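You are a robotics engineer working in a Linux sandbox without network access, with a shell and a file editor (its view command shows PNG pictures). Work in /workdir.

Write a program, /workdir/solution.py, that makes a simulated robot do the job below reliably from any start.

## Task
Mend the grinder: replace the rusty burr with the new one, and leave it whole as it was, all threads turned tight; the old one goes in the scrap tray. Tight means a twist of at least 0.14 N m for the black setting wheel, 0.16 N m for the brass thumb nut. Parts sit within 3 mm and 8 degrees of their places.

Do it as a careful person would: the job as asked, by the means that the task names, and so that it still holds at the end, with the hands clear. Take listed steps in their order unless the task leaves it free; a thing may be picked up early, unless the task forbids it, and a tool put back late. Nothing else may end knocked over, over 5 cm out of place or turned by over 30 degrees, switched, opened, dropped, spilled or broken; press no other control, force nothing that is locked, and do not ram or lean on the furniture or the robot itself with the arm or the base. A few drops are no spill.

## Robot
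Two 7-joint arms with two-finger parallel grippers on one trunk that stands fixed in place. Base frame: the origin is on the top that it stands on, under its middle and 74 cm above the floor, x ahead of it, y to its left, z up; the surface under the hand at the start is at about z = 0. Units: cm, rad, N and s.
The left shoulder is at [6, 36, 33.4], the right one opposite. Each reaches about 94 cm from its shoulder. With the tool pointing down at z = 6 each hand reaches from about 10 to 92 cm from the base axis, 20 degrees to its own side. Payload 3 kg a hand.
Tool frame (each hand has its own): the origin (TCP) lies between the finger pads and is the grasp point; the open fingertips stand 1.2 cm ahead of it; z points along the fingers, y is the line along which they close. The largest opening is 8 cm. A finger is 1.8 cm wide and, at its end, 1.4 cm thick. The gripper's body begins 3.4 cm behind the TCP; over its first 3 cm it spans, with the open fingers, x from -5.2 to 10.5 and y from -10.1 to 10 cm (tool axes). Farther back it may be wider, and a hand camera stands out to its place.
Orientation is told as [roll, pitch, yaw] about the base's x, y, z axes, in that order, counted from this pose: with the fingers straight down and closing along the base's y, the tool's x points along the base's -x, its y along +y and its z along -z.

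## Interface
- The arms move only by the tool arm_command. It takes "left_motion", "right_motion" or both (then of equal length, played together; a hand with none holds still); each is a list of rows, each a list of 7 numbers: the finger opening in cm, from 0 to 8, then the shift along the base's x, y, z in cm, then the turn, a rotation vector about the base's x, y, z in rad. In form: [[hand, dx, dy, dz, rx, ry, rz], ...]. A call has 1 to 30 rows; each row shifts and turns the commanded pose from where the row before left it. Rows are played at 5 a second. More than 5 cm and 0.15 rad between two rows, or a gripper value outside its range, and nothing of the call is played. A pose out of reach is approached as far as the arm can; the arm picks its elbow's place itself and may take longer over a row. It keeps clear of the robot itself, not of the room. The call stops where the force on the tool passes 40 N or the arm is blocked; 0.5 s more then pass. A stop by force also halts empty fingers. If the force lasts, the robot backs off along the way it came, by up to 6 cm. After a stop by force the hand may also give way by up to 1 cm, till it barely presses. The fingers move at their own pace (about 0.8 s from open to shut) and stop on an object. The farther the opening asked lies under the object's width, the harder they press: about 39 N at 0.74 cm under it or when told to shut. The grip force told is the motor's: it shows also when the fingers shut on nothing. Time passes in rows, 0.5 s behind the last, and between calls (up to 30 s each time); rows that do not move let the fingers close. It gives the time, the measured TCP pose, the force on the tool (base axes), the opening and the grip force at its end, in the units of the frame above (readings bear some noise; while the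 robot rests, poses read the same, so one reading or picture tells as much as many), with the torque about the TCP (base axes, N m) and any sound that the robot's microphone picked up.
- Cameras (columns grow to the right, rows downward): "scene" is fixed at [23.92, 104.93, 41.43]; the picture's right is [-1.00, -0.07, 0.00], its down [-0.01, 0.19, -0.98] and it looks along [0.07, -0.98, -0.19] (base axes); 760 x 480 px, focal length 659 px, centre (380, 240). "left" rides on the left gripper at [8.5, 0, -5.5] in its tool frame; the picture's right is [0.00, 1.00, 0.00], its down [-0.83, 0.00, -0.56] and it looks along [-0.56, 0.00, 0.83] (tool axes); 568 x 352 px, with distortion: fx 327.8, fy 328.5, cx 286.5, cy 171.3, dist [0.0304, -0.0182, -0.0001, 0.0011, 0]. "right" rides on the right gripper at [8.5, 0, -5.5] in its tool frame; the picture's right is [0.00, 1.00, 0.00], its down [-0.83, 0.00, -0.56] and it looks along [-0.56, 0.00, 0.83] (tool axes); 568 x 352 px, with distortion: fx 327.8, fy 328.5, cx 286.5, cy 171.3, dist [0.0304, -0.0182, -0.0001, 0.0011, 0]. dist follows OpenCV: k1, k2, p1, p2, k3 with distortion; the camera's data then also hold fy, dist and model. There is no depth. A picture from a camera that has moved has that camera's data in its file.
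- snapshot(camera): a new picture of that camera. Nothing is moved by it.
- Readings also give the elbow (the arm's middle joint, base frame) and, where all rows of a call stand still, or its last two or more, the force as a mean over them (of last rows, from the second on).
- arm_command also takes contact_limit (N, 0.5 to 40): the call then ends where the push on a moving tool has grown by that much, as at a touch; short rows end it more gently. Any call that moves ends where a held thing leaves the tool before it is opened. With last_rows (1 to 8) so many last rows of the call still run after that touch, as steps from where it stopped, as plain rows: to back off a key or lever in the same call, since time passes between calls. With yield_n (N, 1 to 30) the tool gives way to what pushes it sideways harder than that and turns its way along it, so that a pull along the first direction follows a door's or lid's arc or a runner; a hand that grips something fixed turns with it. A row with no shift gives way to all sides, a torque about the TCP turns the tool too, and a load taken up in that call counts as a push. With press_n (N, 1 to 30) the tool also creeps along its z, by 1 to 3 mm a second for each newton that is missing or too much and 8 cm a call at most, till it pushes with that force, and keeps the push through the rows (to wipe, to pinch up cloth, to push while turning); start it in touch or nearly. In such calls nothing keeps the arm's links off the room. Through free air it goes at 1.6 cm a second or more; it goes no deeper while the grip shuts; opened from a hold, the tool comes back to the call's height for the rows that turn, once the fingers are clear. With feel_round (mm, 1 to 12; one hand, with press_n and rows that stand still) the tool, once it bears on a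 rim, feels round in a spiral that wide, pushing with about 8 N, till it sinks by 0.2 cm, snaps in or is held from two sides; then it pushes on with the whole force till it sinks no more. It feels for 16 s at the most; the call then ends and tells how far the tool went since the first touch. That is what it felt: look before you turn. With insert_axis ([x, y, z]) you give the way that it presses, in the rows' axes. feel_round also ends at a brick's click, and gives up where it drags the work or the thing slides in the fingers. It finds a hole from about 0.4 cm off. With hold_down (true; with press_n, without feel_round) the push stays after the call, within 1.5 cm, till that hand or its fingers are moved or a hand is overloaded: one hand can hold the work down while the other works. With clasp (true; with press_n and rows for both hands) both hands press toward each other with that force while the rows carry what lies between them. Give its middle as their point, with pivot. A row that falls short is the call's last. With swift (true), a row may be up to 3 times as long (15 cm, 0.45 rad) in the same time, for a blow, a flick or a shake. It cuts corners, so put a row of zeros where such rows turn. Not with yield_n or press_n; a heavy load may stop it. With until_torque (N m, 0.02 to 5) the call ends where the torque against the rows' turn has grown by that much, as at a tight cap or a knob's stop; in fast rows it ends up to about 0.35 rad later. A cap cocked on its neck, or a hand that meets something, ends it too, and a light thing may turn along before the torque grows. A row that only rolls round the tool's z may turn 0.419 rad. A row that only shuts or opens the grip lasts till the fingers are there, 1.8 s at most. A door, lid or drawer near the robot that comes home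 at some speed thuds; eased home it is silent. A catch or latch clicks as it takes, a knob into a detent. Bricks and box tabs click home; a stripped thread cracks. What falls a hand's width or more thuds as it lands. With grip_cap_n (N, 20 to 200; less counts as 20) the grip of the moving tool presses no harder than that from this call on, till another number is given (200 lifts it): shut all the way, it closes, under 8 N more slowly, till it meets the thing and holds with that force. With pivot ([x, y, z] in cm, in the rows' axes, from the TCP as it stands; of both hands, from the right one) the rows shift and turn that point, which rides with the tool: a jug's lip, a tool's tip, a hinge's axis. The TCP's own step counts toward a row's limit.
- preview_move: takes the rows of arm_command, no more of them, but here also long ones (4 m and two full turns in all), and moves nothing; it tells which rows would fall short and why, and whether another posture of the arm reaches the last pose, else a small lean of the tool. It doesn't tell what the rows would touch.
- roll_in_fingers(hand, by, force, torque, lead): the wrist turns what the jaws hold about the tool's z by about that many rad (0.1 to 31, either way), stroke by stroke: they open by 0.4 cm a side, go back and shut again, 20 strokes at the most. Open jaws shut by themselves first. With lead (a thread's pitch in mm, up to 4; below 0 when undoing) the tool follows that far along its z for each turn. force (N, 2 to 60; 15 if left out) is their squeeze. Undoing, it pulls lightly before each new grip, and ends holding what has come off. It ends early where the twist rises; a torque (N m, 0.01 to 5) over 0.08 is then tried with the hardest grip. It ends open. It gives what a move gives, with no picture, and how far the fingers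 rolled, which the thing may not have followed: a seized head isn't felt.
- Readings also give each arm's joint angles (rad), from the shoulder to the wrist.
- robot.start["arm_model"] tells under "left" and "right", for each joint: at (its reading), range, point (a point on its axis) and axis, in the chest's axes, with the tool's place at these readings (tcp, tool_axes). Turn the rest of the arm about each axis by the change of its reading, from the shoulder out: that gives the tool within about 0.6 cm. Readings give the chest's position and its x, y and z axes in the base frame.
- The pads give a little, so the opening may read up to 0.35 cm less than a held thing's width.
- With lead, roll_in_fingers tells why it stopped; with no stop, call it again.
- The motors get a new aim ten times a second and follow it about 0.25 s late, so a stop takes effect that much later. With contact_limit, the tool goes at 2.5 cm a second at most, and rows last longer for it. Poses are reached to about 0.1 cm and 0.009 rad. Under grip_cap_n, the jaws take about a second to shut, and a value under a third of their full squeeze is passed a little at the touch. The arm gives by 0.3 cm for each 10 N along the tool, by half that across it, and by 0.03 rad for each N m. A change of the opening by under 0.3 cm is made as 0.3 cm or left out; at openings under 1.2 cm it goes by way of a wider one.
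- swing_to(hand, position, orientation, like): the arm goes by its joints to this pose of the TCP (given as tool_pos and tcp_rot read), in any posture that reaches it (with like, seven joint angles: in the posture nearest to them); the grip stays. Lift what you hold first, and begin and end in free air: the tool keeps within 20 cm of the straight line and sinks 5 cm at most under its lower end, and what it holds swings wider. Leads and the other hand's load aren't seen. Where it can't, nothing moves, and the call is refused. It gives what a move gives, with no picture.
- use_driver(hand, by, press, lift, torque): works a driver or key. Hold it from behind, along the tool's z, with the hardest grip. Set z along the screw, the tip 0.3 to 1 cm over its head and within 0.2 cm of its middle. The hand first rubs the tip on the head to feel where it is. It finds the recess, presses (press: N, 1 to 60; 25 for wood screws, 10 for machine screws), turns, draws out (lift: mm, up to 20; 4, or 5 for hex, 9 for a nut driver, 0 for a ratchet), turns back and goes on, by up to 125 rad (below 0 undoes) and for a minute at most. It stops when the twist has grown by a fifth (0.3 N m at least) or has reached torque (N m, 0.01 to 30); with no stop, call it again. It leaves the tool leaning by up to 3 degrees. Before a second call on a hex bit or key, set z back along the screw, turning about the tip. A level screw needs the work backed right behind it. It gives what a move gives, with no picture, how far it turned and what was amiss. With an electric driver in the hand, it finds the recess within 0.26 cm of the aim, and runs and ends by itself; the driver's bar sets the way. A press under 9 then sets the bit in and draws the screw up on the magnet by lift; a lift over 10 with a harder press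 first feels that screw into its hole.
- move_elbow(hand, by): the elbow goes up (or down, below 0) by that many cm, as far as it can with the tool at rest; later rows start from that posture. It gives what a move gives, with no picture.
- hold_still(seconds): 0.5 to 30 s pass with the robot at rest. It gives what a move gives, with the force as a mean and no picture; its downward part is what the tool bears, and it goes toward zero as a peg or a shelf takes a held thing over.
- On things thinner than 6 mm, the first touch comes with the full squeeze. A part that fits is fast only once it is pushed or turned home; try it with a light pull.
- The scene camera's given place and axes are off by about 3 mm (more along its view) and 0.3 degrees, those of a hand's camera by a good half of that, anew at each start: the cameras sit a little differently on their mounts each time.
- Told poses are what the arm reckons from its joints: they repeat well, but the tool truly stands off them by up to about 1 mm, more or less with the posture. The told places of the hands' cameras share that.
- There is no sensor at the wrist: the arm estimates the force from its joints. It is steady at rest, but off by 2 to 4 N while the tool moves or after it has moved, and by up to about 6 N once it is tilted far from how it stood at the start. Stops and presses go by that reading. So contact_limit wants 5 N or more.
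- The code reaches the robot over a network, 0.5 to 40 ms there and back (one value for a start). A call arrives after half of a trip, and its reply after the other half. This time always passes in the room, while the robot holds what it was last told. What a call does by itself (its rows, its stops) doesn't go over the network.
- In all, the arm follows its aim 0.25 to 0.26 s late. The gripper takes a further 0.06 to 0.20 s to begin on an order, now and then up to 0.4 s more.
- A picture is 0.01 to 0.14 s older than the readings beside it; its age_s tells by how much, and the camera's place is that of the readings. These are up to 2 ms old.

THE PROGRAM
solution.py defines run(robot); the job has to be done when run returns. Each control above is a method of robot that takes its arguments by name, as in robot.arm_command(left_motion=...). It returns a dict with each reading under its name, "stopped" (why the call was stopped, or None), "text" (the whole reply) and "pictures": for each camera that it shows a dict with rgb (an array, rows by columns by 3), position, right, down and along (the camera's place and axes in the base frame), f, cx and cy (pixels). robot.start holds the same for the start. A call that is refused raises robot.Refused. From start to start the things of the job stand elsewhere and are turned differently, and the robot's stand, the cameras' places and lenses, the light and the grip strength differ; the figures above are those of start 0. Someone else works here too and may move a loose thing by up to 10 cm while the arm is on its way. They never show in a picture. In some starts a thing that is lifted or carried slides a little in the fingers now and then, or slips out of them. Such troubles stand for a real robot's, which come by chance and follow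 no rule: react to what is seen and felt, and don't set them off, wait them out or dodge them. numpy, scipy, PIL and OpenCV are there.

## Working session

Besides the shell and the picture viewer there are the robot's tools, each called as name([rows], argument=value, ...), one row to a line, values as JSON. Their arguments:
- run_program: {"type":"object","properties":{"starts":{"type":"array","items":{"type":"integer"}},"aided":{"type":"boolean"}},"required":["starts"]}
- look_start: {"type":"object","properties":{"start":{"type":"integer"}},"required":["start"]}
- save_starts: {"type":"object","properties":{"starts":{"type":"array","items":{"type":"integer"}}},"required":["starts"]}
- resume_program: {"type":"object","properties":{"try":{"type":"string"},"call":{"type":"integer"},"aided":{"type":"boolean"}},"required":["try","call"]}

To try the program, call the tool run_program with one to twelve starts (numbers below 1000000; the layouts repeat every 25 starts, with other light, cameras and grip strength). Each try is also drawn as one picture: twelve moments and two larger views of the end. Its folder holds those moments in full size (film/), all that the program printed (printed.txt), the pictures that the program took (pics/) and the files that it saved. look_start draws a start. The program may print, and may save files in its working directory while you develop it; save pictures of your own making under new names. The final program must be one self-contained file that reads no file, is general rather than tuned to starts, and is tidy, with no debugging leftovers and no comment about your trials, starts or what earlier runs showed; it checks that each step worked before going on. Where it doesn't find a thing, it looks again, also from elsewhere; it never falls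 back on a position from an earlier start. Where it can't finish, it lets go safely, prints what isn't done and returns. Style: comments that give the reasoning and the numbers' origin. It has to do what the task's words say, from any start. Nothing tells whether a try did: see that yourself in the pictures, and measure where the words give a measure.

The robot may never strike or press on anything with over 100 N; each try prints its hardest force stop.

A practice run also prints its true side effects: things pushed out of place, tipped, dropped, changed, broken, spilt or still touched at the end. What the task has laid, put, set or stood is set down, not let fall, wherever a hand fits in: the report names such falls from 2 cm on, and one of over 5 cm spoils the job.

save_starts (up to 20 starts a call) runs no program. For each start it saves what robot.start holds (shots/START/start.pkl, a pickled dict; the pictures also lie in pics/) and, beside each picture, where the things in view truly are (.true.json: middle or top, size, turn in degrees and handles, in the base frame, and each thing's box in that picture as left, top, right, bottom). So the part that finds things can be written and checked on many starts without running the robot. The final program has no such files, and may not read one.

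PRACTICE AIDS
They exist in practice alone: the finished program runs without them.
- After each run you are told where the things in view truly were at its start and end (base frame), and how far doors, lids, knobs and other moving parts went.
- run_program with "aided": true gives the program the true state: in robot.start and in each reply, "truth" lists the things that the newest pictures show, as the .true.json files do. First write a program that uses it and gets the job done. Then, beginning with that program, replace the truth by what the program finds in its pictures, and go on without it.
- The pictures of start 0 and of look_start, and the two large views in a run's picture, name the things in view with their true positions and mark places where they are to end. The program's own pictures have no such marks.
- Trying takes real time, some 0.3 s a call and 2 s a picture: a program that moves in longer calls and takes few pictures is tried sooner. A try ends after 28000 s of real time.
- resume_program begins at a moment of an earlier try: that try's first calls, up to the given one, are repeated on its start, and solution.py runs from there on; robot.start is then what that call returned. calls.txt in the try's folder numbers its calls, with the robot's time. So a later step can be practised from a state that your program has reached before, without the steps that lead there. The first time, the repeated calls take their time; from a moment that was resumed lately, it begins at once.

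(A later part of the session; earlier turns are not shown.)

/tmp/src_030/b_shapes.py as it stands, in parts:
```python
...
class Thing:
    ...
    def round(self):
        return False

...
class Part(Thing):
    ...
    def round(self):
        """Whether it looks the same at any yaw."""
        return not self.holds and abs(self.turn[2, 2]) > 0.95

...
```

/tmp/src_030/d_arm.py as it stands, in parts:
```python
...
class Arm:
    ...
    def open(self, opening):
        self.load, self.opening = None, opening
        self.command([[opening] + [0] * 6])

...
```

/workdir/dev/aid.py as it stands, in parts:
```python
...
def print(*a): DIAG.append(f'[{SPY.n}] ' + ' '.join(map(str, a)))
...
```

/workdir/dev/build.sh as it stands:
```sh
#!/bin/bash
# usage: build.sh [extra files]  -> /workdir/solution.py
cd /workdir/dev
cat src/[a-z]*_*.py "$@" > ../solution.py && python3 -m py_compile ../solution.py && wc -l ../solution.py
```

run_program(starts=[100,101,102,103,104,105,106,107,108,109,110,111])

```text
start 100: the program ran to its end; ended at 728 s after 560 calls; force stops 0; side effects: none; picture: runs/030_start100/film.png
truly, at the start (base frame, cm): grinder body middle [27.8, 21.3, 8.3], turned -150.0 degrees; new burr middle [52.1, 23.2, 1.9], turned -162.0 degrees; brass hopper middle [27.8, 21.3, 10.0], turned -150.0 degrees; crank middle [24.7, 19.5, 16.3], turned -150.0 degrees; black setting wheel middle [27.8, 21.3, 13.7], turned -150.0 degrees; brass thumb nut middle [27.8, 21.3, 16.4], turned -150.0 degrees; scrap top [18.2, -8.4, 0.4], turned -134.0 degrees; coffee maker brew button middle [69.7, -16.6, 37.2], slid to -0.0 (shut 0.0, open 0.3); spice grinder leaflet middle [56.0, 0.4, 13.3], turned -130.0 degrees; coffee maker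 lid middle [78.6, -11.9, 39.9], turned to -0.0 degrees (shut 0.0, open 85.0); capsule coffee maker middle [73.5, -16.9, 28.5], turned 135.0 degrees; coffee maker power button middle [73.9, -20.8, 37.2], slid to -0.0 (shut 0.0, open 0.3); coffee maker water tank middle [66.6, -23.9, 27.7], turned 135.0 degrees; spares board middle [51.2, 25.5, 0.5], turned -144.0 degrees
truly, at the end (base frame, cm): grinder body middle [27.8, 21.3, 8.3], turned -151.0 degrees; new burr middle [27.8, 21.3, 9.0], turned 30.0 degrees; brass hopper middle [27.8, 21.2, 10.0], turned -151.0 degrees; crank middle [24.7, 19.5, 16.3], turned -151.0 degrees; black setting wheel middle [27.8, 21.3, 13.7], turned -24.0 degrees; brass thumb nut middle [27.8, 21.3, 16.4], turned 144.0 degrees; rusty burr middle [17.7, -8.9, 1.7], turned -149.0 degrees; scrap top [18.2, -8.4, 0.4], turned -134.0 degrees; spares board middle [51.2, 25.5, 0.5], turned -144.0 degrees; spice grinder leaflet middle [56.0, 0.4, 13.3], turned -130.0 degrees; scrap tray middle [18.2, -8.4, 1.1], turned -134.0 degrees
truly, parts that move: coffee maker brew button slides from 0 (shut) to 3 (open) mm: -0 at the start, -0 to -0 on the way, -0 at the end; coffee maker lid turns from 0 (shut) to 85 (open) degrees: -0 at the start, -0 to -0 on the way, -0 at the end; coffee maker power button slides from 0 (shut) to 3 (open) mm: -0 at the start, -0 to -0 on the way, -0 at the end; capsule coffee maker socket switch turns from -9 (shut) to 9 (open) degrees: 9 at the start, 9 to 9 on the way, 9 at the end
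Trying again: the new burr has slid in the fingers.
Trying again: the new burr has slid in the fingers.
The setting wheel is tight, at 0.38 N m.
The thumb nut is tight, at 0.40 N m.
The grinder is mended.

start 101: the program ran to its end; ended at 642 s after 493 calls; force stops 0; side effects: none; picture: runs/030_start101/film.png
truly, at the start (base frame, cm): grinder body middle [27.5, -7.2, 8.3], turned -39.0 degrees; new burr middle [11.5, 5.5, 1.9], turned -62.0 degrees; brass hopper middle [27.5, -7.2, 10.0], turned -39.0 degrees; crank middle [30.4, -9.5, 16.3], turned -39.0 degrees; black setting wheel middle [27.5, -7.2, 13.7], turned -39.0 degrees; brass thumb nut middle [27.5, -7.2, 16.4], turned -39.0 degrees; scrap top [53.4, -27.3, 0.4], turned -39.0 degrees; coffee maker brew button middle [59.0, 27.2, 37.2], slid to -0.0 (shut 0.0, open 0.3); coffee maker power button middle [63.3, 31.5, 37.2], slid to -0.0 (shut 0.0, open 0.3); coffee maker water tank middle [66.3, 24.2, 27.7], turned -135.0 degrees; coffee maker lid middle [54.4, 36.2, 39.9], turned to -0.0 degrees (shut 0.0, open 85.0); capsule coffee maker middle [59.4, 31.1, 28.5], turned -135.0 degrees; spice grinder leaflet middle [51.6, 3.9, 13.3], turned -42.0 degrees; scrap tray middle [53.4, -27.3, 1.1], turned -39.0 degrees; capsule coffee maker socket switch middle [81.7, 17.8, 30.9], turned to 9.0 degrees (shut -9.0, open 9.0); capsule coffee maker plug middle [83.0, 20.2, 27.5], turned -135.0 degrees
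truly, at the end (base frame, cm): grinder body middle [27.5, -7.2, 8.3], turned -40.0 degrees; new burr middle [27.4, -7.1, 9.0], turned -81.0 degrees; brass hopper middle [27.4, -7.1, 10.0], turned -40.0 degrees; crank middle [30.2, -9.6, 16.3], turned -41.0 degrees; black setting wheel middle [27.5, -7.2, 13.7], turned 10.0 degrees; brass thumb nut middle [27.5, -7.2, 16.4], turned 161.0 degrees; rusty burr middle [53.1, -26.9, 1.7], turned -113.0 degrees; scrap top [53.4, -27.3, 0.4], turned -39.0 degrees; spice grinder leaflet middle [51.6, 3.9, 13.3], turned -42.0 degrees; spares board middle [11.5, 5.5, 0.5], turned -62.0 degrees; scrap tray middle [53.4, -27.3, 1.1], turned -39.0 degrees; coffee maker brew button middle [59.0, 27.2, 37.2], slid to -0.0 (shut 0.0, open 0.3)
truly, parts that move: coffee maker brew button slides from 0 (shut) to 3 (open) mm: -0 at the start, -0 to -0 on the way, -0 at the end; coffee maker power button slides from 0 (shut) to 3 (open) mm: -0 at the start, -0 to -0 on the way, -0 at the end; coffee maker lid turns from 0 (shut) to 85 (open) degrees: -0 at the start, -0 to -0 on the way, -0 at the end; capsule coffee maker socket switch turns from -9 (shut) to 9 (open) degrees: 9 at the start, 9 to 9 on the way, 9 at the end
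The setting wheel is tight, at 0.44 N m.
The thumb nut is tight, at 0.40 N m.
The grinder is mended.

start 102: the program ran to its end; ended at 681 s after 513 calls; force stops 0; side effects: none; picture: runs/030_start102/film.png
truly, at the start (base frame, cm): grinder body middle [29.0, -6.2, 8.3], turned -48.0 degrees; new burr middle [14.1, 4.2, 1.9], turned 8.0 degrees; brass hopper middle [29.0, -6.2, 10.0], turned -48.0 degrees; crank middle [31.4, -8.9, 16.3], turned -48.0 degrees; black setting wheel middle [29.0, -6.2, 13.7], turned -48.0 degrees; brass thumb nut middle [29.0, -6.2, 16.4], turned -48.0 degrees; scrap top [53.0, -26.3, 0.4], turned -16.0 degrees; coffee maker brew button middle [59.0, 27.2, 37.2], slid to -0.0 (shut 0.0, open 0.3); coffee maker water tank middle [66.3, 24.2, 27.7], turned -135.0 degrees; coffee maker power button middle [63.3, 31.5, 37.2], slid to -0.0 (shut 0.0, open 0.3); coffee maker lid middle [54.3, 36.2, 39.9], turned to -0.0 degrees (shut 0.0, open 85.0); capsule coffee maker middle [59.4, 31.1, 28.5], turned -135.0 degrees; spice grinder leaflet middle [54.1, 2.2, 13.3], turned -50.0 degrees; capsule coffee maker plug middle [83.0, 20.2, 27.5], turned -135.0 degrees; capsule coffee maker cord middle [78.0, 20.0, 18.9]; scrap tray middle [53.0, -26.3, 1.1], turned -16.0 degrees
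truly, at the end (base frame, cm): grinder body middle [28.9, -6.2, 8.3], turned -49.0 degrees; new burr middle [28.9, -6.2, 9.0], turned -82.0 degrees; brass hopper middle [28.9, -6.2, 10.0], turned -48.0 degrees; crank middle [31.2, -9.0, 16.3], turned -50.0 degrees; black setting wheel middle [28.9, -6.2, 13.7], turned -17.0 degrees; brass thumb nut middle [28.9, -6.2, 16.4], turned -60.0 degrees; rusty burr middle [52.9, -25.9, 1.7], turned -47.0 degrees; scrap top [53.0, -26.3, 0.4], turned -16.0 degrees; spice grinder leaflet middle [54.1, 2.2, 13.3], turned -50.0 degrees; spares board middle [13.7, 7.6, 0.5], turned -46.0 degrees; coffee maker brew button middle [59.0, 27.2, 37.2], slid to -0.0 (shut 0.0, open 0.3); scrap tray middle [53.0, -26.3, 1.1], turned -16.0 degrees; capsule coffee maker middle [59.4, 31.1, 28.5], turned -135.0 degrees
truly, parts that move: coffee maker brew button slides from 0 (shut) to 3 (open) mm: -0 at the start, -0 to -0 on the way, -0 at the end; coffee maker power button slides from 0 (shut) to 3 (open) mm: -0 at the start, -0 to -0 on the way, -0 at the end; coffee maker lid turns from 0 (shut) to 85 (open) degrees: -0 at the start, -0 to -0 on the way, -0 at the end
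The setting wheel is tight, at 0.42 N m.
The thumb nut is tight, at 0.36 N m.
The grinder is mended.

start 103: the program ran to its end; ended at 631 s after 489 calls; force stops 0; side effects: none; picture: runs/030_start103/film.png
truly, at the start (base frame, cm): grinder body middle [25.0, -4.4, 8.3], turned -97.0 degrees; new burr middle [9.8, 8.4, 1.9], turned -47.0 degrees; brass hopper middle [25.0, -4.4, 10.0], turned -97.0 degrees; crank middle [24.5, -8.1, 16.3], turned -97.0 degrees; black setting wheel middle [25.0, -4.4, 13.7], turned -97.0 degrees; brass thumb nut middle [25.0, -4.4, 16.4], turned -97.0 degrees; scrap top [52.8, -26.1, 0.4], turned -43.0 degrees; coffee maker water tank middle [66.3, 24.2, 27.7], turned -135.0 degrees; spice grinder leaflet middle [53.8, 1.3, 13.3], turned -40.0 degrees; capsule coffee maker middle [59.4, 31.1, 28.5], turned -135.0 degrees; capsule coffee maker cord middle [78.0, 20.0, 18.9]; coffee maker lid middle [54.3, 36.2, 39.9], turned to -0.0 degrees (shut 0.0, open 85.0); scrap tray middle [52.8, -26.1, 1.1], turned -43.0 degrees; frother jug middle [74.2, 40.2, 26.0], turned 45.0 degrees
truly, at the end (base frame, cm): grinder body middle [25.0, -4.4, 8.3], turned -98.0 degrees; new burr middle [25.0, -4.4, 9.0], turned -77.0 degrees; brass hopper middle [25.0, -4.4, 10.0], turned -98.0 degrees; crank middle [24.5, -8.0, 16.3], turned -98.0 degrees; black setting wheel middle [25.0, -4.4, 13.7], turned -14.0 degrees; brass thumb nut middle [25.0, -4.4, 16.4], turned -146.0 degrees; rusty burr middle [52.9, -25.7, 1.7], turned 138.0 degrees; scrap top [52.8, -26.1, 0.4], turned -43.0 degrees; spares board middle [12.6, 9.8, 0.5], turned -23.0 degrees; spice grinder leaflet middle [53.8, 1.3, 13.3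], turned -40.0 degrees; coffee maker brew button middle [59.0, 27.2, 37.2], slid to -0.0 (shut 0.0, open 0.3)
truly, parts that move: coffee maker lid turns from 0 (shut) to 85 (open) degrees: -0 at the start, -0 to -0 on the way, -0 at the end; coffee maker brew button slides from 0 (shut) to 3 (open) mm: -0 at the start, -0 to -0 on the way, -0 at the end
The setting wheel is tight, at 0.42 N m.
The thumb nut is tight, at 0.27 N m.
The grinder is mended.

start 104: the program ran to its end; ended at 647 s after 477 calls; force stops 0; side effects: none; picture: runs/030_start104/film.png
truly, at the start (base frame, cm): grinder body middle [20.9, -10.7, 8.3], turned -76.0 degrees; new burr middle [16.6, 7.0, 1.9], turned -99.0 degrees; brass hopper middle [20.9, -10.7, 10.0], turned -76.0 degrees; crank middle [21.8, -14.2, 16.3], turned -76.0 degrees; black setting wheel middle [20.9, -10.7, 13.7], turned -76.0 degrees; brass thumb nut middle [20.9, -10.7, 16.4], turned -76.0 degrees; scrap top [52.5, -27.0, 0.4], turned -58.0 degrees; coffee maker water tank middle [66.3, 24.2, 27.7], turned -135.0 degrees; spice grinder leaflet middle [53.5, 3.5, 13.3], turned -43.0 degrees; coffee maker power button middle [63.3, 31.5, 37.2], slid to -0.0 (shut 0.0, open 0.3); coffee maker lid middle [54.4, 36.2, 39.9], turned to -0.0 degrees (shut 0.0, open 85.0); capsule coffee maker middle [59.4, 31.1, 28.5], turned -135.0 degrees; capsule coffee maker socket switch middle [81.7, 17.8, 30.9], turned to 9.0 degrees (shut -9.0, open 9.0); capsule coffee maker plug middle [83.0, 20.2, 27.5], turned -135.0 degrees; capsule coffee maker cord middle [78.0, 20.0, 18.9]; scrap tray middle [52.5, -27.0, 1.1], turned -58.0 degrees
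truly, at the end (base frame, cm): grinder body middle [20.9, -10.7, 8.3], turned -76.0 degrees; new burr middle [21.0, -10.7, 9.0], turned -144.0 degrees; brass hopper middle [21.0, -10.7, 10.0], turned -75.0 degrees; crank middle [21.9, -14.2, 16.3], turned -74.0 degrees; black setting wheel middle [20.9, -10.7, 13.7], turned 168.0 degrees; brass thumb nut middle [20.9, -10.7, 16.4], turned 19.0 degrees; rusty burr middle [52.9, -27.4, 1.7], turned 167.0 degrees; scrap top [52.5, -27.0, 0.4], turned -58.0 degrees; spares board middle [13.7, 7.2, 0.5], turned -30.0 degrees; spice grinder leaflet middle [53.5, 3.5, 13.3], turned -43.0 degrees
truly, parts that move: coffee maker power button slides from 0 (shut) to 3 (open) mm: -0 at the start, -0 to -0 on the way, -0 at the end; coffee maker lid turns from 0 (shut) to 85 (open) degrees: -0 at the start, -0 to -0 on the way, -0 at the end; capsule coffee maker socket switch turns from -9 (shut) to 9 (open) degrees: 9 at the start, 9 to 9 on the way, 9 at the end
The setting wheel is tight, at 0.40 N m.
The thumb nut is tight, at 0.31 N m.
The grinder is mended.

start 105: the program ran to its end; ended at 728 s after 562 calls; force stops 0; side effects: none; picture: runs/030_start105/film.png
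truly, at the start (base frame, cm): grinder body middle [11.9, 15.6, 8.3], turned -116.0 degrees; new burr middle [31.6, 32.9, 1.9], turned 3.0 degrees; brass hopper middle [11.9, 15.6, 10.0], turned -116.0 degrees; crank middle [10.4, 12.3, 16.3], turned -116.0 degrees; black setting wheel middle [11.9, 15.6, 13.7], turned -116.0 degrees; brass thumb nut middle [11.9, 15.6, 16.4], turned -116.0 degrees; rusty burr middle [11.9, 15.6, 9.0], turned -116.0 degrees; scrap top [31.9, -22.7, 0.4], turned -89.0 degrees; spice grinder leaflet middle [55.0, 3.0, 13.3], turned -89.0 degrees; coffee maker water tank middle [79.0, 5.2, 27.7], turned 180.0 degrees; capsule coffee maker middle [79.0, 15.0, 28.5], turned 180.0 degrees; capsule coffee maker cord middle [84.3, -6.0, 18.9]; spares board middle [29.4, 32.7, 0.5], turned -124.0 degrees; scrap tray middle [31.9, -22.7, 1.1], turned -89.0 degrees
truly, at the end (base frame, cm): grinder body middle [11.9, 15.6, 8.3], turned -116.0 degrees; new burr middle [11.8, 15.7, 9.0], turned -87.0 degrees; brass hopper middle [11.8, 15.7, 10.0], turned 64.0 degrees; crank middle [10.3, 12.4, 16.3], turned -117.0 degrees; black setting wheel middle [11.9, 15.6, 13.7], turned 110.0 degrees; brass thumb nut middle [11.9, 15.6, 16.4], turned -81.0 degrees; rusty burr middle [31.5, -22.4, 1.7], turned -134.0 degrees; scrap top [31.9, -22.7, 0.4], turned -89.0 degrees; spares board middle [29.4, 32.7, 0.5], turned -124.0 degrees
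Trying again: the fingers met something on their way to the hopper.
Trying again: the hopper has slid in the fingers.
The setting wheel is tight, at 0.40 N m.
The thumb nut is tight, at 0.32 N m.
The grinder is mended.

start 106: the program ran to its end; ended at 664 s after 520 calls; force stops 0; side effects: none; picture: runs/030_start106/film.png
truly, at the start (base frame, cm): grinder body middle [22.2, -8.8, 8.3], turned -36.0 degrees; new burr middle [13.3, 7.3, 1.9], turned -34.0 degrees; brass hopper middle [22.2, -8.8, 10.0], turned -36.0 degrees; crank middle [25.2, -10.9, 16.3], turned -36.0 degrees; black setting wheel middle [22.2, -8.8, 13.7], turned -36.0 degrees; brass thumb nut middle [22.2, -8.8, 16.4], turned -36.0 degrees; scrap top [53.5, -26.8, 0.4], turned -55.0 degrees; coffee maker water tank middle [66.3, 24.2, 27.7], turned -135.0 degrees; spice grinder leaflet middle [54.2, 5.9, 13.3], turned -45.0 degrees; capsule coffee maker middle [59.4, 31.1, 28.5], turned -135.0 degrees; capsule coffee maker cord middle [78.0, 20.0, 18.9]
truly, at the end (base frame, cm): grinder body middle [22.2, -8.8, 8.3], turned -36.0 degrees; new burr middle [22.2, -8.8, 9.0], turned -34.0 degrees; brass hopper middle [22.2, -8.8, 10.0], turned -36.0 degrees; crank middle [25.1, -11.0, 16.3], turned -37.0 degrees; black setting wheel middle [22.2, -8.8, 13.7], turned 128.0 degrees; brass thumb nut middle [22.2, -8.8, 16.4], turned 13.0 degrees; rusty burr middle [53.7, -27.0, 1.7], turned 124.0 degrees; scrap top [53.5, -26.8, 0.4], turned -55.0 degrees; spares board middle [13.3, 7.3, 0.5], turned -34.0 degrees; spice grinder leaflet middle [54.2, 5.9, 13.3], turned -45.0 degrees
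The setting wheel is tight, at 0.44 N m.
The thumb nut is tight, at 0.28 N m.
The grinder is mended.

start 107: the program ran to its end; ended at 720 s after 531 calls; force stops 0; side effects: none; picture: runs/030_start107/film.png
truly, at the start (base frame, cm): grinder body middle [17.4, 15.7, 8.3], turned -103.0 degrees; new burr middle [28.5, 29.0, 1.9], turned -52.0 degrees; brass hopper middle [17.4, 15.7, 10.0], turned -103.0 degrees; crank middle [16.6, 12.1, 16.3], turned -103.0 degrees; black setting wheel middle [17.4, 15.7, 13.7], turned -103.0 degrees; brass thumb nut middle [17.4, 15.7, 16.4], turned -103.0 degrees; rusty burr middle [17.4, 15.7, 9.0], turned -103.0 degrees; scrap top [32.0, -19.0, 0.4], turned -90.0 degrees; coffee maker water tank middle [79.0, 5.2, 27.7], turned 180.0 degrees; spice grinder leaflet middle [54.8, 8.1, 13.3], turned -87.0 degrees; capsule coffee maker socket switch middle [85.4, -10.2, 30.9], turned to 9.0 degrees (shut -9.0, open 9.0); spares board middle [28.9, 31.4, 0.5], turned -86.0 degrees; mild coffee capsule middle [75.6, 40.4, 18.8], turned 179.0 degrees; capsule coffee maker middle [79.0, 15.0, 28.5], turned 180.0 degrees; mild coffee capsule middle [75.7, 44.2, 18.8], turned 179.0 degrees; capsule coffee maker plug middle [88.0, -9.4, 27.5], turned 180.0 degrees
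truly, at the end (base frame, cm): grinder body middle [17.4, 15.6, 8.3], turned -103.0 degrees; new burr middle [17.4, 15.7, 9.0], turned -121.0 degrees; brass hopper middle [17.4, 15.7, 10.0], turned -94.0 degrees; crank middle [16.5, 12.1, 16.3], turned -104.0 degrees; black setting wheel middle [17.4, 15.6, 13.7], turned 60.0 degrees; brass thumb nut middle [17.4, 15.6, 16.4], turned -102.0 degrees; spares board middle [28.8, 31.5, 0.5], turned -86.0 degrees; spice grinder leaflet middle [54.8, 8.1, 13.3], turned -87.0 degrees; scrap tray middle [32.0, -19.0, 1.1], turned -90.0 degrees
truly, parts that move: capsule coffee maker socket switch turns from -9 (shut) to 9 (open) degrees: 9 at the start, 9 to 9 on the way, 9 at the end
Trying again: the new burr slipped out of the fingers.
The setting wheel is tight, at 0.25 N m.
The thumb nut is tight, at 0.31 N m.
The grinder is mended.

start 108: the program ran to its end; ended at 605 s after 458 calls; force stops 0; side effects: none; picture: runs/030_start108/film.png
truly, at the start (base frame, cm): grinder body middle [21.8, -12.5, 8.3], turned -96.0 degrees; new burr middle [12.2, 6.3, 1.9], turned -78.0 degrees; brass hopper middle [21.8, -12.5, 10.0], turned -96.0 degrees; crank middle [21.4, -16.1, 16.3], turned -96.0 degrees; black setting wheel middle [21.8, -12.5, 13.7], turned -96.0 degrees; brass thumb nut middle [21.8, -12.5, 16.4], turned -96.0 degrees; scrap top [52.8, -33.7, 0.4], turned -43.0 degrees; coffee maker brew button middle [59.0, 20.1, 37.2], slid to -0.0 (shut 0.0, open 0.3); coffee maker water tank middle [66.3, 17.1, 27.7], turned -135.0 degrees; coffee maker power button middle [63.3, 24.4, 37.2], slid to -0.0 (shut 0.0, open 0.3); spice grinder leaflet middle [47.4, 0.8, 13.3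], turned -48.0 degrees; capsule coffee maker middle [59.4, 24.0, 28.5], turned -135.0 degrees; scrap tray middle [52.8, -33.7, 1.1], turned -43.0 degrees; capsule coffee maker plug middle [83.0, 13.1, 27.5], turned -135.0 degrees; capsule coffee maker cord middle [78.0, 12.9, 18.9]
truly, at the end (base frame, cm): grinder body middle [21.8, -12.5, 8.3], turned -96.0 degrees; brass hopper middle [21.8, -12.4, 10.0], turned -93.0 degrees; crank middle [21.4, -16.2, 16.1], turned -97.0 degrees; black setting wheel middle [21.8, -12.5, 13.7], turned 143.0 degrees; brass thumb nut middle [47.6, -18.5, 0.9], turned 48.0 degrees; rusty burr middle [52.6, -33.6, 1.7], turned 159.0 degrees; scrap top [52.8, -33.7, 0.4], turned -43.0 degrees
truly, parts that move: coffee maker brew button slides from 0 (shut) to 3 (open) mm: -0 at the start, -0 to -0 on the way, -0 at the end; coffee maker power button slides from 0 (shut) to 3 (open) mm: -0 at the start, -0 to -0 on the way, -0 at the end
The setting wheel is tight, at 0.36 N m.
Trying again: the crank slipped out of the fingers.
Trying again: the thumb nut is not where it was.
Trying again: the right arm finds no way there.
Stopped: no hand can get at the thumb nut.  Not done: put on the thumb nut tight; check the work.

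start 109: the program ran to its end; ended at 802 s after 600 calls; force stops 0; side effects: none; picture: runs/030_start109/film.png
truly, at the start (base frame, cm): grinder body middle [21.8, -8.7, 8.3], turned -82.0 degrees; new burr middle [10.1, 11.2, 1.9], turned -115.0 degrees; brass hopper middle [21.8, -8.7, 10.0], turned -82.0 degrees; crank middle [22.4, -12.3, 16.3], turned -82.0 degrees; black setting wheel middle [21.8, -8.7, 13.7], turned -82.0 degrees; brass thumb nut middle [21.8, -8.7, 16.4], turned -82.0 degrees; scrap top [53.4, -28.4, 0.4], turned -55.0 degrees; spice grinder leaflet middle [51.4, 4.5, 13.3], turned -47.0 degrees; coffee maker brew button middle [59.0, 27.2, 37.2], slid to -0.0 (shut 0.0, open 0.3); coffee maker water tank middle [66.3, 24.2, 27.7], turned -135.0 degrees; capsule coffee maker middle [59.4, 31.1, 28.5], turned -135.0 degrees; capsule coffee maker socket switch middle [81.7, 17.8, 30.9], turned to 9.0 degrees (shut -9.0, open 9.0); coffee maker lid middle [54.4, 36.2, 39.9], turned to -0.0 degrees (shut 0.0, open 85.0); scrap tray middle [53.4, -28.4, 1.1], turned -55.0 degrees; capsule coffee maker cord middle [78.0, 20.0, 18.9]
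truly, at the end (base frame, cm): grinder body middle [21.8, -8.7, 8.3], turned -82.0 degrees; new burr middle [21.8, -8.7, 9.0], turned -111.0 degrees; brass hopper middle [21.9, -8.7, 10.0], turned -83.0 degrees; crank middle [22.3, -12.3, 16.3], turned -83.0 degrees; black setting wheel middle [21.8, -8.7, 13.7], turned 66.0 degrees; brass thumb nut middle [21.8, -8.7, 16.4], turned -2.0 degrees; rusty burr middle [53.9, -28.4, 1.7], turned -175.0 degrees; scrap top [53.4, -28.4, 0.4], turned -55.0 degrees; spice grinder leaflet middle [51.4, 4.5, 13.3], turned -47.0 degrees; spares board middle [11.9, 12.9, 0.5], turned -28.0 degrees
truly, parts that move: coffee maker brew button slides from 0 (shut) to 3 (open) mm: -0 at the start, -0 to -0 on the way, -0 at the end; capsule coffee maker socket switch turns from -9 (shut) to 9 (open) degrees: 9 at the start, 9 to 9 on the way, 9 at the end; coffee maker lid turns from 0 (shut) to 85 (open) degrees: -0 at the start, -0 to -0 on the way, -0 at the end
The setting wheel is tight, at 0.43 N m.
Trying again: the crank slipped out of the fingers.
Trying again: the crank needs a fresh look.
Trying again: the crank needs a fresh look.
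The thumb nut is tight, at 0.39 N m.
The grinder is mended.

start 110: the program ran to its end; ended at 563 s after 398 calls; force stops 0; side effects: none; picture: runs/030_start110/film.png
truly, at the start (base frame, cm): grinder body middle [22.4, 20.1, 8.3], turned -57.0 degrees; new burr middle [41.5, 36.8, 1.9], turned 155.0 degrees; brass hopper middle [22.4, 20.1, 10.0], turned -57.0 degrees; crank middle [24.4, 17.0, 16.3], turned -57.0 degrees; black setting wheel middle [22.4, 20.1, 13.7], turned -57.0 degrees; brass thumb nut middle [22.4, 20.1, 16.4], turned -57.0 degrees; scrap top [37.7, -19.0, 0.4], turned -94.0 degrees; mild coffee capsule middle [80.7, 49.2, 18.8], turned 179.0 degrees; mild coffee capsule middle [80.6, 45.4, 18.8], turned 179.0 degrees; spice grinder leaflet middle [59.2, 15.2, 13.3], turned -99.0 degrees; coffee maker water tank middle [84.0, 10.2, 27.7], turned 180.0 degrees; dark coffee capsule middle [84.5, 49.2, 18.8], turned 179.0 degrees; capsule tray middle [84.0, 47.0, 18.3], turned 180.0 degrees; dark coffee capsule middle [84.5, 45.5, 18.8], turned 180.0 degrees; coffee maker lid middle [84.0, 27.1, 39.9], turned to -0.0 degrees (shut 0.0, open 85.0); spares board middle [38.7, 35.0, 0.5], turned -98.0 degrees
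truly, at the end (base frame, cm): grinder body middle [22.4, 20.1, 8.3], turned -57.0 degrees; new burr middle [22.5, 20.2, 9.0], turned 50.0 degrees; brass hopper middle [22.5, 20.1, 10.0], turned -58.0 degrees; crank middle [23.6, -1.5, 1.9], turned -45.0 degrees; black setting wheel middle [22.4, 20.1, 13.7], turned 173.0 degrees; brass thumb nut middle [30.0, 3.0, 0.9], turned -33.0 degrees; rusty burr middle [37.3, -19.2, 1.7], turned -35.0 degrees; scrap top [37.7, -19.0, 0.4], turned -94.0 degrees; spares board middle [38.7, 35.0, 0.5], turned -98.0 degrees; spice grinder leaflet middle [59.2, 15.2, 13.3], turned -99.0 degrees
truly, parts that move: coffee maker lid turns from 0 (shut) to 85 (open) degrees: -0 at the start, -0 to -0 on the way, -0 at the end
Stopped: the fingers slip on the setting wheel before it is tight.  Not done: put on the setting wheel tight; put on the crank; put on the thumb nut tight; check the work.

start 111: the program ran to its end; ended at 616 s after 470 calls; force stops 0; side effects: none; picture: runs/030_start111/film.png
truly, at the start (base frame, cm): grinder body middle [23.0, -11.8, 8.3], turned -81.0 degrees; new burr middle [15.7, 9.1, 1.9], turned -58.0 degrees; brass hopper middle [23.0, -11.8, 10.0], turned -81.0 degrees; crank middle [23.5, -15.4, 16.3], turned -81.0 degrees; black setting wheel middle [23.0, -11.8, 13.7], turned -81.0 degrees; brass thumb nut middle [23.0, -11.8, 16.4], turned -81.0 degrees; scrap top [52.9, -28.2, 0.4], turned -42.0 degrees; coffee maker brew button middle [59.0, 27.2, 37.2], slid to -0.0 (shut 0.0, open 0.3); spice grinder leaflet middle [53.7, 3.9, 13.3], turned -46.0 degrees; coffee maker water tank middle [66.3, 24.2, 27.7], turned -135.0 degrees; scrap tray middle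 [52.9, -28.2, 1.1], turned -42.0 degrees; capsule coffee maker middle [59.4, 31.1, 28.5], turned -135.0 degrees; coffee maker lid middle [54.4, 36.2, 39.9], turned to -0.0 degrees (shut 0.0, open 85.0); capsule coffee maker socket switch middle [81.7, 17.8, 30.9], turned to 9.0 degrees (shut -9.0, open 9.0)
truly, at the end (base frame, cm): grinder body middle [23.0, -11.8, 8.3], turned -81.0 degrees; new burr middle [23.0, -11.9, 9.0], turned -58.0 degrees; brass hopper middle [23.1, -11.9, 10.0], turned -81.0 degrees; crank middle [23.5, -15.4, 16.3], turned -83.0 degrees; black setting wheel middle [23.0, -11.8, 13.7], turned 173.0 degrees; brass thumb nut middle [23.0, -11.8, 16.4], turned -54.0 degrees; rusty burr middle [53.2, -27.7, 1.7], turned -177.0 degrees; scrap top [52.9, -28.2, 0.4], turned -42.0 degrees; spares board middle [15.1, 10.7, 0.5], turned -34.0 degrees; spice grinder leaflet middle [53.7, 3.9, 13.3], turned -46.0 degrees; scrap tray middle [52.9, -28.2, 1.1], turned -42.0 degrees
truly, parts that move: coffee maker brew button slides from 0 (shut) to 3 (open) mm: -0 at the start, -0 to -0 on the way, -0 at the end; coffee maker lid turns from 0 (shut) to 85 (open) degrees: -0 at the start, -0 to -0 on the way, -0 at the end; capsule coffee maker socket switch turns from -9 (shut) to 9 (open) degrees: 9 at the start, 9 to 9 on the way, 9 at the end
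The setting wheel is tight, at 0.34 N m.
The thumb nut is tight, at 0.40 N m.
The grinder is mended.
```

```bash
cd /workdir; ls runs/030_start110 | head; tail -32 runs/030_start110/calls.txt | cut -c1-220
```

```text
calls.txt
film
film.png
pics
printed.txt
solution.py
367 531.2 s arm_command
368 532.4 s arm_command
369 533.1 s arm_command
370 534.4 s arm_command
371 535.4 s arm_command
372 536.1 s arm_command
373 537.4 s arm_command
374 538.6 s arm_command
375 539.3 s arm_command
376 540.7 s arm_command
377 541.6 s arm_command
378 542.3 s arm_command
379 543.7 s arm_command
380 544.6 s arm_command
381 545.3 s arm_command
382 546.7 s arm_command
383 547.8 s arm_command
384 548.7 s arm_command
385 549.7 s arm_command
386 550.8 s arm_command
387 551.5 s arm_command
388 552.5 s arm_command
389 553.4 s arm_command
390 554.1 s arm_command
391 555.1 s arm_command
392 556.0 s arm_command
393 556.7 s arm_command
394 557.7 s arm_command
395 559.4 s arm_command
396 560.1 s arm_command
397 561.0 s arm_command
398 562.5 s arm_command
```

View /workdir/runs/030_start108/film.png

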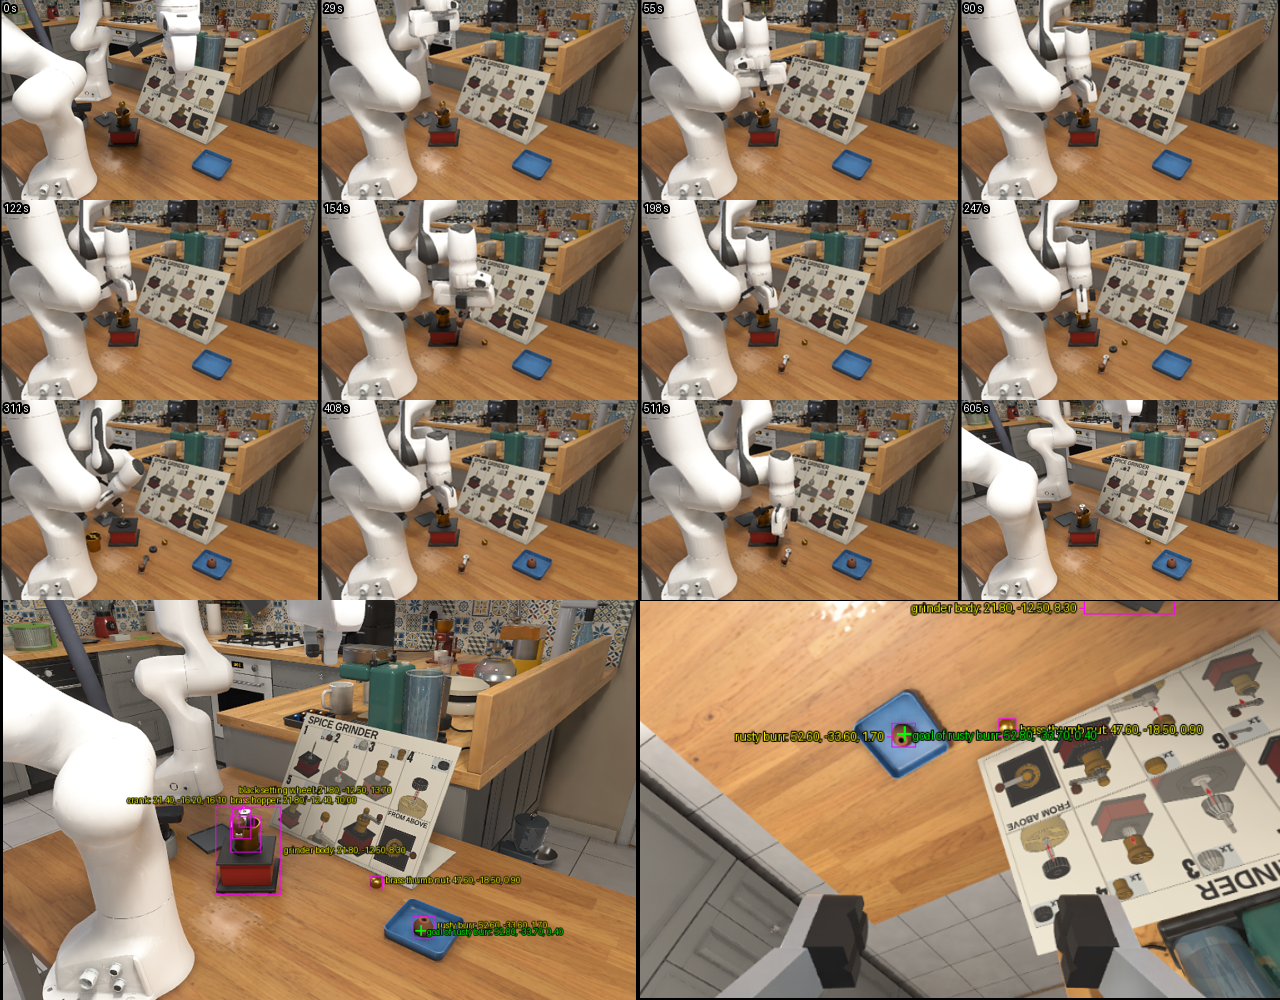

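```bash
cd /workdir; dev/build.sh aid.py
```

```text
1948 ../solution.py
```

run_program(starts=[108,110,107,105], aided=true)

```text
start 108: the program ran to its end; ended at 927 s after 691 calls; force stops 0; side effects: none; picture: runs/031_start108/film.png
truly, at the start (base frame, cm): grinder body middle [21.8, -12.5, 8.3], turned -96.0 degrees; new burr middle [12.2, 6.3, 1.9], turned -78.0 degrees; brass hopper middle [21.8, -12.5, 10.0], turned -96.0 degrees; crank middle [21.4, -16.1, 16.3], turned -96.0 degrees; black setting wheel middle [21.8, -12.5, 13.7], turned -96.0 degrees; brass thumb nut middle [21.8, -12.5, 16.4], turned -96.0 degrees; scrap top [52.8, -33.7, 0.4], turned -43.0 degrees; coffee maker brew button middle [59.0, 20.1, 37.2], slid to -0.0 (shut 0.0, open 0.3); coffee maker water tank middle [66.3, 17.1, 27.7], turned -135.0 degrees; coffee maker power button middle [63.3, 24.4, 37.2], slid to -0.0 (shut 0.0, open 0.3); spice grinder leaflet middle [47.4, 0.8, 13.3], turned -48.0 degrees; capsule coffee maker middle [59.4, 24.0, 28.5], turned -135.0 degrees; scrap tray middle [52.8, -33.7, 1.1], turned -43.0 degrees; capsule coffee maker plug middle [83.0, 13.1, 27.5], turned -135.0 degrees; capsule coffee maker cord middle [78.0, 12.9, 18.9]
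truly, at the end (base frame, cm): grinder body middle [21.8, -12.5, 8.3], turned -96.0 degrees; new burr middle [21.9, -12.4, 9.0], turned -84.0 degrees; brass hopper middle [21.8, -12.5, 10.0], turned -96.0 degrees; crank middle [21.4, -16.1, 16.3], turned -97.0 degrees; black setting wheel middle [21.8, -12.5, 13.7], turned 140.0 degrees; brass thumb nut middle [21.8, -12.5, 16.4], turned -39.0 degrees; rusty burr middle [52.5, -33.7, 1.7], turned 157.0 degrees; scrap top [52.8, -33.7, 0.4], turned -43.0 degrees; spares board middle [13.3, 4.9, 0.5], turned -55.0 degrees; spice grinder leaflet middle [47.4, 0.8, 13.3], turned -48.0 degrees
truly, parts that move: coffee maker brew button slides from 0 (shut) to 3 (open) mm: -0 at the start, -0 to -0 on the way, -0 at the end; coffee maker power button slides from 0 (shut) to 3 (open) mm: -0 at the start, -0 to -0 on the way, -0 at the end
DONE cpu 137

start 110: the program ran to its end; ended at 678 s after 504 calls; force stops 0; side effects: none; picture: runs/031_start110/film.png
truly, at the start (base frame, cm): grinder body middle [22.4, 20.1, 8.3], turned -57.0 degrees; new burr middle [41.5, 36.8, 1.9], turned 155.0 degrees; brass hopper middle [22.4, 20.1, 10.0], turned -57.0 degrees; crank middle [24.4, 17.0, 16.3], turned -57.0 degrees; black setting wheel middle [22.4, 20.1, 13.7], turned -57.0 degrees; brass thumb nut middle [22.4, 20.1, 16.4], turned -57.0 degrees; scrap top [37.7, -19.0, 0.4], turned -94.0 degrees; mild coffee capsule middle [80.7, 49.2, 18.8], turned 179.0 degrees; mild coffee capsule middle [80.6, 45.4, 18.8], turned 179.0 degrees; spice grinder leaflet middle [59.2, 15.2, 13.3], turned -99.0 degrees; coffee maker water tank middle [84.0, 10.2, 27.7], turned 180.0 degrees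; dark coffee capsule middle [84.5, 49.2, 18.8], turned 179.0 degrees; capsule tray middle [84.0, 47.0, 18.3], turned 180.0 degrees; dark coffee capsule middle [84.5, 45.5, 18.8], turned 180.0 degrees; coffee maker lid middle [84.0, 27.1, 39.9], turned to -0.0 degrees (shut 0.0, open 85.0); spares board middle [38.7, 35.0, 0.5], turned -98.0 degrees
truly, at the end (base frame, cm): grinder body middle [22.4, 20.1, 8.3], turned -57.0 degrees; new burr middle [22.5, 20.1, 9.0], turned 50.0 degrees; brass hopper middle [22.5, 20.2, 10.0], turned -58.0 degrees; crank middle [24.4, 17.1, 16.3], turned -58.0 degrees; black setting wheel middle [22.4, 20.1, 13.7], turned 100.0 degrees; brass thumb nut middle [22.4, 20.1, 16.4], turned -71.0 degrees; rusty burr middle [37.3, -19.3, 1.7], turned -34.0 degrees; scrap top [37.7, -19.0, 0.4], turned -94.0 degrees; spares board middle [38.7, 35.1, 0.5], turned -98.0 degrees; spice grinder leaflet middle [59.2, 15.2, 13.3], turned -99.0 degrees
truly, parts that move: coffee maker lid turns from 0 (shut) to 85 (open) degrees: -0 at the start, -0 to -0 on the way, -0 at the end
DONE cpu 36

start 107: the program ran to its end; ended at 968 s after 673 calls; force stops 0; side effects: none; picture: runs/031_start107/film.png
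truly, at the start (base frame, cm): grinder body middle [17.4, 15.7, 8.3], turned -103.0 degrees; new burr middle [28.5, 29.0, 1.9], turned -52.0 degrees; brass hopper middle [17.4, 15.7, 10.0], turned -103.0 degrees; crank middle [16.6, 12.1, 16.3], turned -103.0 degrees; black setting wheel middle [17.4, 15.7, 13.7], turned -103.0 degrees; brass thumb nut middle [17.4, 15.7, 16.4], turned -103.0 degrees; rusty burr middle [17.4, 15.7, 9.0], turned -103.0 degrees; scrap top [32.0, -19.0, 0.4], turned -90.0 degrees; coffee maker water tank middle [79.0, 5.2, 27.7], turned 180.0 degrees; spice grinder leaflet middle [54.8, 8.1, 13.3], turned -87.0 degrees; capsule coffee maker socket switch middle [85.4, -10.2, 30.9], turned to 9.0 degrees (shut -9.0, open 9.0); spares board middle [28.9, 31.4, 0.5], turned -86.0 degrees; mild coffee capsule middle [75.6, 40.4, 18.8], turned 179.0 degrees; capsule coffee maker middle [79.0, 15.0, 28.5], turned 180.0 degrees; mild coffee capsule middle [75.7, 44.2, 18.8], turned 179.0 degrees; capsule coffee maker plug middle [88.0, -9.4, 27.5], turned 180.0 degrees
truly, at the end (base frame, cm): grinder body middle [17.4, 15.6, 8.3], turned -104.0 degrees; new burr middle [17.4, 15.6, 9.0], turned -96.0 degrees; brass hopper middle [17.3, 15.6, 10.0], turned -107.0 degrees; crank middle [16.5, 12.1, 16.3], turned -104.0 degrees; black setting wheel middle [17.4, 15.6, 13.7], turned 60.0 degrees; brass thumb nut middle [17.4, 15.6, 16.4], turned -63.0 degrees; spares board middle [28.9, 31.4, 0.5], turned -86.0 degrees; spice grinder leaflet middle [55.3, 8.3, 13.3], turned -86.0 degrees; scrap tray middle [32.0, -19.0, 1.1], turned -90.0 degrees
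truly, parts that move: capsule coffee maker socket switch turns from -9 (shut) to 9 (open) degrees: 9 at the start, 9 to 9 on the way, 9 at the end
DONE cpu 158

start 105: the program ran to its end; ended at 707 s after 527 calls; force stops 0; side effects: none; picture: runs/031_start105/film.png
truly, at the start (base frame, cm): grinder body middle [11.9, 15.6, 8.3], turned -116.0 degrees; new burr middle [31.6, 32.9, 1.9], turned 3.0 degrees; brass hopper middle [11.9, 15.6, 10.0], turned -116.0 degrees; crank middle [10.4, 12.3, 16.3], turned -116.0 degrees; black setting wheel middle [11.9, 15.6, 13.7], turned -116.0 degrees; brass thumb nut middle [11.9, 15.6, 16.4], turned -116.0 degrees; rusty burr middle [11.9, 15.6, 9.0], turned -116.0 degrees; scrap top [31.9, -22.7, 0.4], turned -89.0 degrees; spice grinder leaflet middle [55.0, 3.0, 13.3], turned -89.0 degrees; coffee maker water tank middle [79.0, 5.2, 27.7], turned 180.0 degrees; capsule coffee maker middle [79.0, 15.0, 28.5], turned 180.0 degrees; capsule coffee maker cord middle [84.3, -6.0, 18.9]; spares board middle [29.4, 32.7, 0.5], turned -124.0 degrees; scrap tray middle [31.9, -22.7, 1.1], turned -89.0 degrees
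truly, at the end (base frame, cm): grinder body middle [11.9, 15.6, 8.3], turned -115.0 degrees; new burr middle [11.9, 15.7, 9.0], turned -87.0 degrees; brass hopper middle [11.9, 15.7, 10.0], turned -115.0 degrees; crank middle [10.4, 12.4, 16.3], turned -115.0 degrees; black setting wheel middle [11.9, 15.6, 13.7], turned 103.0 degrees; brass thumb nut middle [11.9, 15.6, 16.4], turned -77.0 degrees; spares board middle [29.4, 32.7, 0.5], turned -125.0 degrees; spice grinder leaflet middle [55.0, 3.0, 13.3], turned -89.0 degrees
DONE cpu 40
```

```bash
cd /workdir; for d in runs/031_start*; do echo "== $d"; grep -v " ok t=" $d/diag.txt | cut -c1-170 | head -40; done; python3 - <<'EOF'
import re
t=[(int(l.split()[0]),float(l.split()[1]),l.split()[3]) for l in open('/workdir/runs/030_start110/calls.txt') if l[0].isdigit()]
print([(n,round(b-a,1),c[:4]) for (_,a,_),(n,b,c) in zip(t,t[1:]) if n>305 and n<398])
EOF
```

```text
== runs/031_start105
   stop 152 take off the setting wheel stopped in row 4 (right hand): the held thing left the tool; the commanded pose is now the
[152] Trying again: the setting wheel slipped out of the fingers.
   stop 276 put on the new burr stopped in row 2 (left hand): it sank and bears again, or is held from two sides; the comm
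[399] The setting wheel is tight, at 0.45 N m.
[517] The thumb nut is tight, at 0.32 N m.
[527] DONE cpu 40
== runs/031_start107
   call 176 take off the hopper heard thud
   stop 176 take off the hopper stopped in row 7 (right hand): the held thing left the tool; the commanded pose is now the
[176] Trying again: the hopper slipped out of the fingers.
   recognise 195 hopper q 0.85 views 2 at [42.1 -3.4  2.4] tilt 180 yaw -95; true [42.2, -3.3, 2.9] 180 -80.0 edges 0.59
[223] Trying again: the hopper needs a fresh look.
   recognise 238 hopper q 0.83 views 2 at [31.8 -3.9  2.7] tilt 83 yaw -30; true [31.3, -3.6, 2.6] 83 56.0 edges 0.56
[261] Trying again: the hopper needs a fresh look.
   preview 265 take off the hopper (row 10: the arm would meet the robot's body; short by 0.4 cm and 0.12
   preview 266 take off the hopper (row 12: the arm would meet the robot's body; short by 0.0 cm and 0.10
   preview 267 take off the hopper (row 11: the arm would meet the robot's body; short by 0.0 cm and 0.10
   preview 268 take off the hopper (row 11: the arm would meet the robot's body; short by 0.4 cm and 0.14
   recognise 282 hopper q 0.86 views 2 at [32.1 -4.1  3.4] tilt 0 yaw 76; true [32.1, -4.0, 2.9] 0 75.0 edges 0.58
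   stop 348 put on the new burr stopped in row 2 (left hand): it sank and bears again, or is held from two sides; the comm
   stop 410 put on the setting wheel tight stopped in row 4 (right hand): the held thing left the tool; the commanded pose is now the
[410] Trying again: the setting wheel slipped out of the fingers.
   recognise 424 setting wheel q 0.91 views 2 at [32.2 15.6  0.6] tilt 0 yaw -1; true [32.2, 15.7, 0.6] 0 64.0 edges 0.65
[509] The setting wheel is tight, at 0.37 N m.
   low 517 see crank 0.09
[517] Trying again: the crank is not where it was.
   recognise 532 crank q 0.95 views 2 at [23.5  1.6  1.8] tilt 2 yaw 132; true [24.2, 0.8, 1.9] 2 132.0 edges 0.71
   stop 560 put on the crank stopped in row 2 (right hand): it sank and bears again, or is held from two sides; the com
[663] The thumb nut is tight, at 0.37 N m.
[673] DONE cpu 158
== runs/031_start108
   stop 174 take off the hopper stopped in row 6 (left hand): the held thing left the tool; the commanded pose is now the 
[174] Trying again: the hopper slipped out of the fingers.
   call 275 put on the hopper heard thud
   stop 275 put on the hopper stopped in row 4 (left hand): the held thing left the tool; the commanded pose is now the 
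[275] Trying again: the left arm met something on its way.
[277] Trying again: the hopper slipped out of the fingers.
   recognise 292 hopper q 0.85 views 2 at [  6.5 -14.5   2.7] tilt 83 yaw 154; true [7.0, -14.9, 2.7] 83 -172.0 edges 0.58
[315] Trying again: the hopper needs a fresh look.
   recognise 329 hopper q 0.91 views 2 at [ 45.3 -25.2   3.6] tilt 0 yaw -150; true [45.3, -25.3, 2.9] 0 30.0 edges 0.67
   call 346 put on the hopper heard thud
   stop 346 put on the hopper stopped in row 4 (left hand): the held thing left the tool; the commanded pose is now the 
[346] Trying again: the hopper slipped out of the fingers.
   recognise 360 hopper q 0.78 views 2 at [ 43.8 -39.5   2.2] tilt 180 yaw -121; true [43.9, -39.6, 2.9] 180 -17.0 edges 0.61
[385] Trying again: the hopper needs a fresh look.
   recognise 399 hopper q 0.88 views 2 at [ 38.8 -25.2   2.7] tilt 83 yaw -53; true [38.5, -24.9, 2.6] 83 -53.0 edges 0.61
[418] Trying again: the hopper needs a fresh look.
   recognise 432 hopper q 0.85 views 2 at [ 38.  -26.    3.5] tilt 0 yaw 33; true [38.1, -26.1, 2.9] 0 34.0 edges 0.60
   stop 459 put on the hopper stopped in row 2 (left hand): it sank and bears again, or is held from two sides; the comm
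[541] The setting wheel is tight, at 0.23 N m.
   stop 571 put on the crank stopped in row 2 (left hand): it sank and bears again, or is held from two sides; the comm
   stop 602 put on the thumb nut tight stopped in row 2 (left hand): it sank and bears again, or is held from two sides; the comm
[681] The thumb nut is tight, at 0.32 N m.
[691] DONE cpu 137
== runs/031_start110
[379] The setting wheel is tight, at 0.59 N m.
[494] The thumb nut is tight, at 0.43 N m.
[504] DONE cpu 36
[(306, 1.5, 'arm_'), (307, 0.9, 'arm_'), (308, 0.2, 'prev'), (309, 1.3, 'arm_'), (310, 1.6, 'arm_'), (311, 0.0, 'prev'), (312, 0.0, 'snap'), (313, 1.2, 'arm_'), (314, 0.7, 'arm_'), (315, 0.0, 'snap'), (316, 1.1, 'arm_'), (317, 0.8, 'arm_'), (318, 0.7, 'arm_'), (319, 4.4, 'arm_'), (320, 1.0, 'arm_'), (321, 0.0, 'snap'), (322, 1.2, 'arm_'), (323, 0.7, 'arm_'), (324, 0.7, 'arm_'), (325, 0.1, 'prev'), (326, 0.1, 'prev'), (327, 1.7, 'arm_'), (328, 1.0, 'arm_'), (329, 2.9, 'arm_'), (330, 1.3, 'arm_'), (331, 3.0, 'arm_'), (332, 0.9, 'arm_'), (333, 2.9, 'arm_'), (334, 1.4, 'arm_'), (335, 2.9, 'arm_'), (336, 0.9, 'arm_'), (337, 3.0, 'arm_'), (338, 1.3, 'arm_'), (339, 3.1, 'arm_'), (340, 0.9, 'arm_'), (341, 1.5, 'arm_'), (342, 0.9, 'arm_'), (343, 1.0, 'arm_'), (344, 1.1, 'arm_'), (345, 1.8, 'arm_'), (346, 0.9, 'arm_'), (347, 1.2, 'arm_'), (348, 1.4, 'arm_'), (349, 2.5, 'arm_'), (350, 1.1, 'arm_'), (351, 1.2, 'arm_'), (352, 0.9, 'arm_'), (353, 0.9, 'arm_'), (354, 0.8, 'arm_'), (355, 0.9, 'arm_'), (356, 1.1, 'arm_'), (357, 0.8, 'arm_'), (358, 1.3, 'arm_'), (359, 0.9, 'arm_'), (360, 0.8, 'arm_'), (361, 0.9, 'arm_'), (362, 1.1, 'arm_'), (363, 0.8, 'arm_'), (364, 0.9, 'arm_'), (365, 1.1, 'arm_'), (366, 0.8, 'arm_'), (367, 1.3, 'arm_'), (368, 1.2, 'arm_'), (369, 0.7, 'arm_'), (370, 1.3, 'arm_'), (371, 1.0, 'arm_'),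 (372, 0.7, 'arm_'), (373, 1.3, 'arm_'), (374, 1.2, 'arm_'), (375, 0.7, 'arm_'), (376, 1.4, 'arm_'), (377, 0.9, 'arm_'), (378, 0.7, 'arm_'), (379, 1.4, 'arm_'), (380, 0.9, 'arm_'), (381, 0.7, 'arm_'), (382, 1.4, 'arm_'), (383, 1.1, 'arm_'), (384, 0.9, 'arm_'), (385, 1.0, 'arm_'), (386, 1.1, 'arm_'), (387, 0.7, 'arm_'), (388, 1.0, 'arm_'), (389, 0.9, 'arm_'), (390, 0.7, 'arm_'), (391, 1.0, 'arm_'), (392, 0.9, 'arm_'), (393, 0.7, 'arm_'), (394, 1.0, 'arm_'), (395, 1.7, 'arm_'), (396, 0.7, 'arm_'), (397, 0.9, 'arm_')]
```

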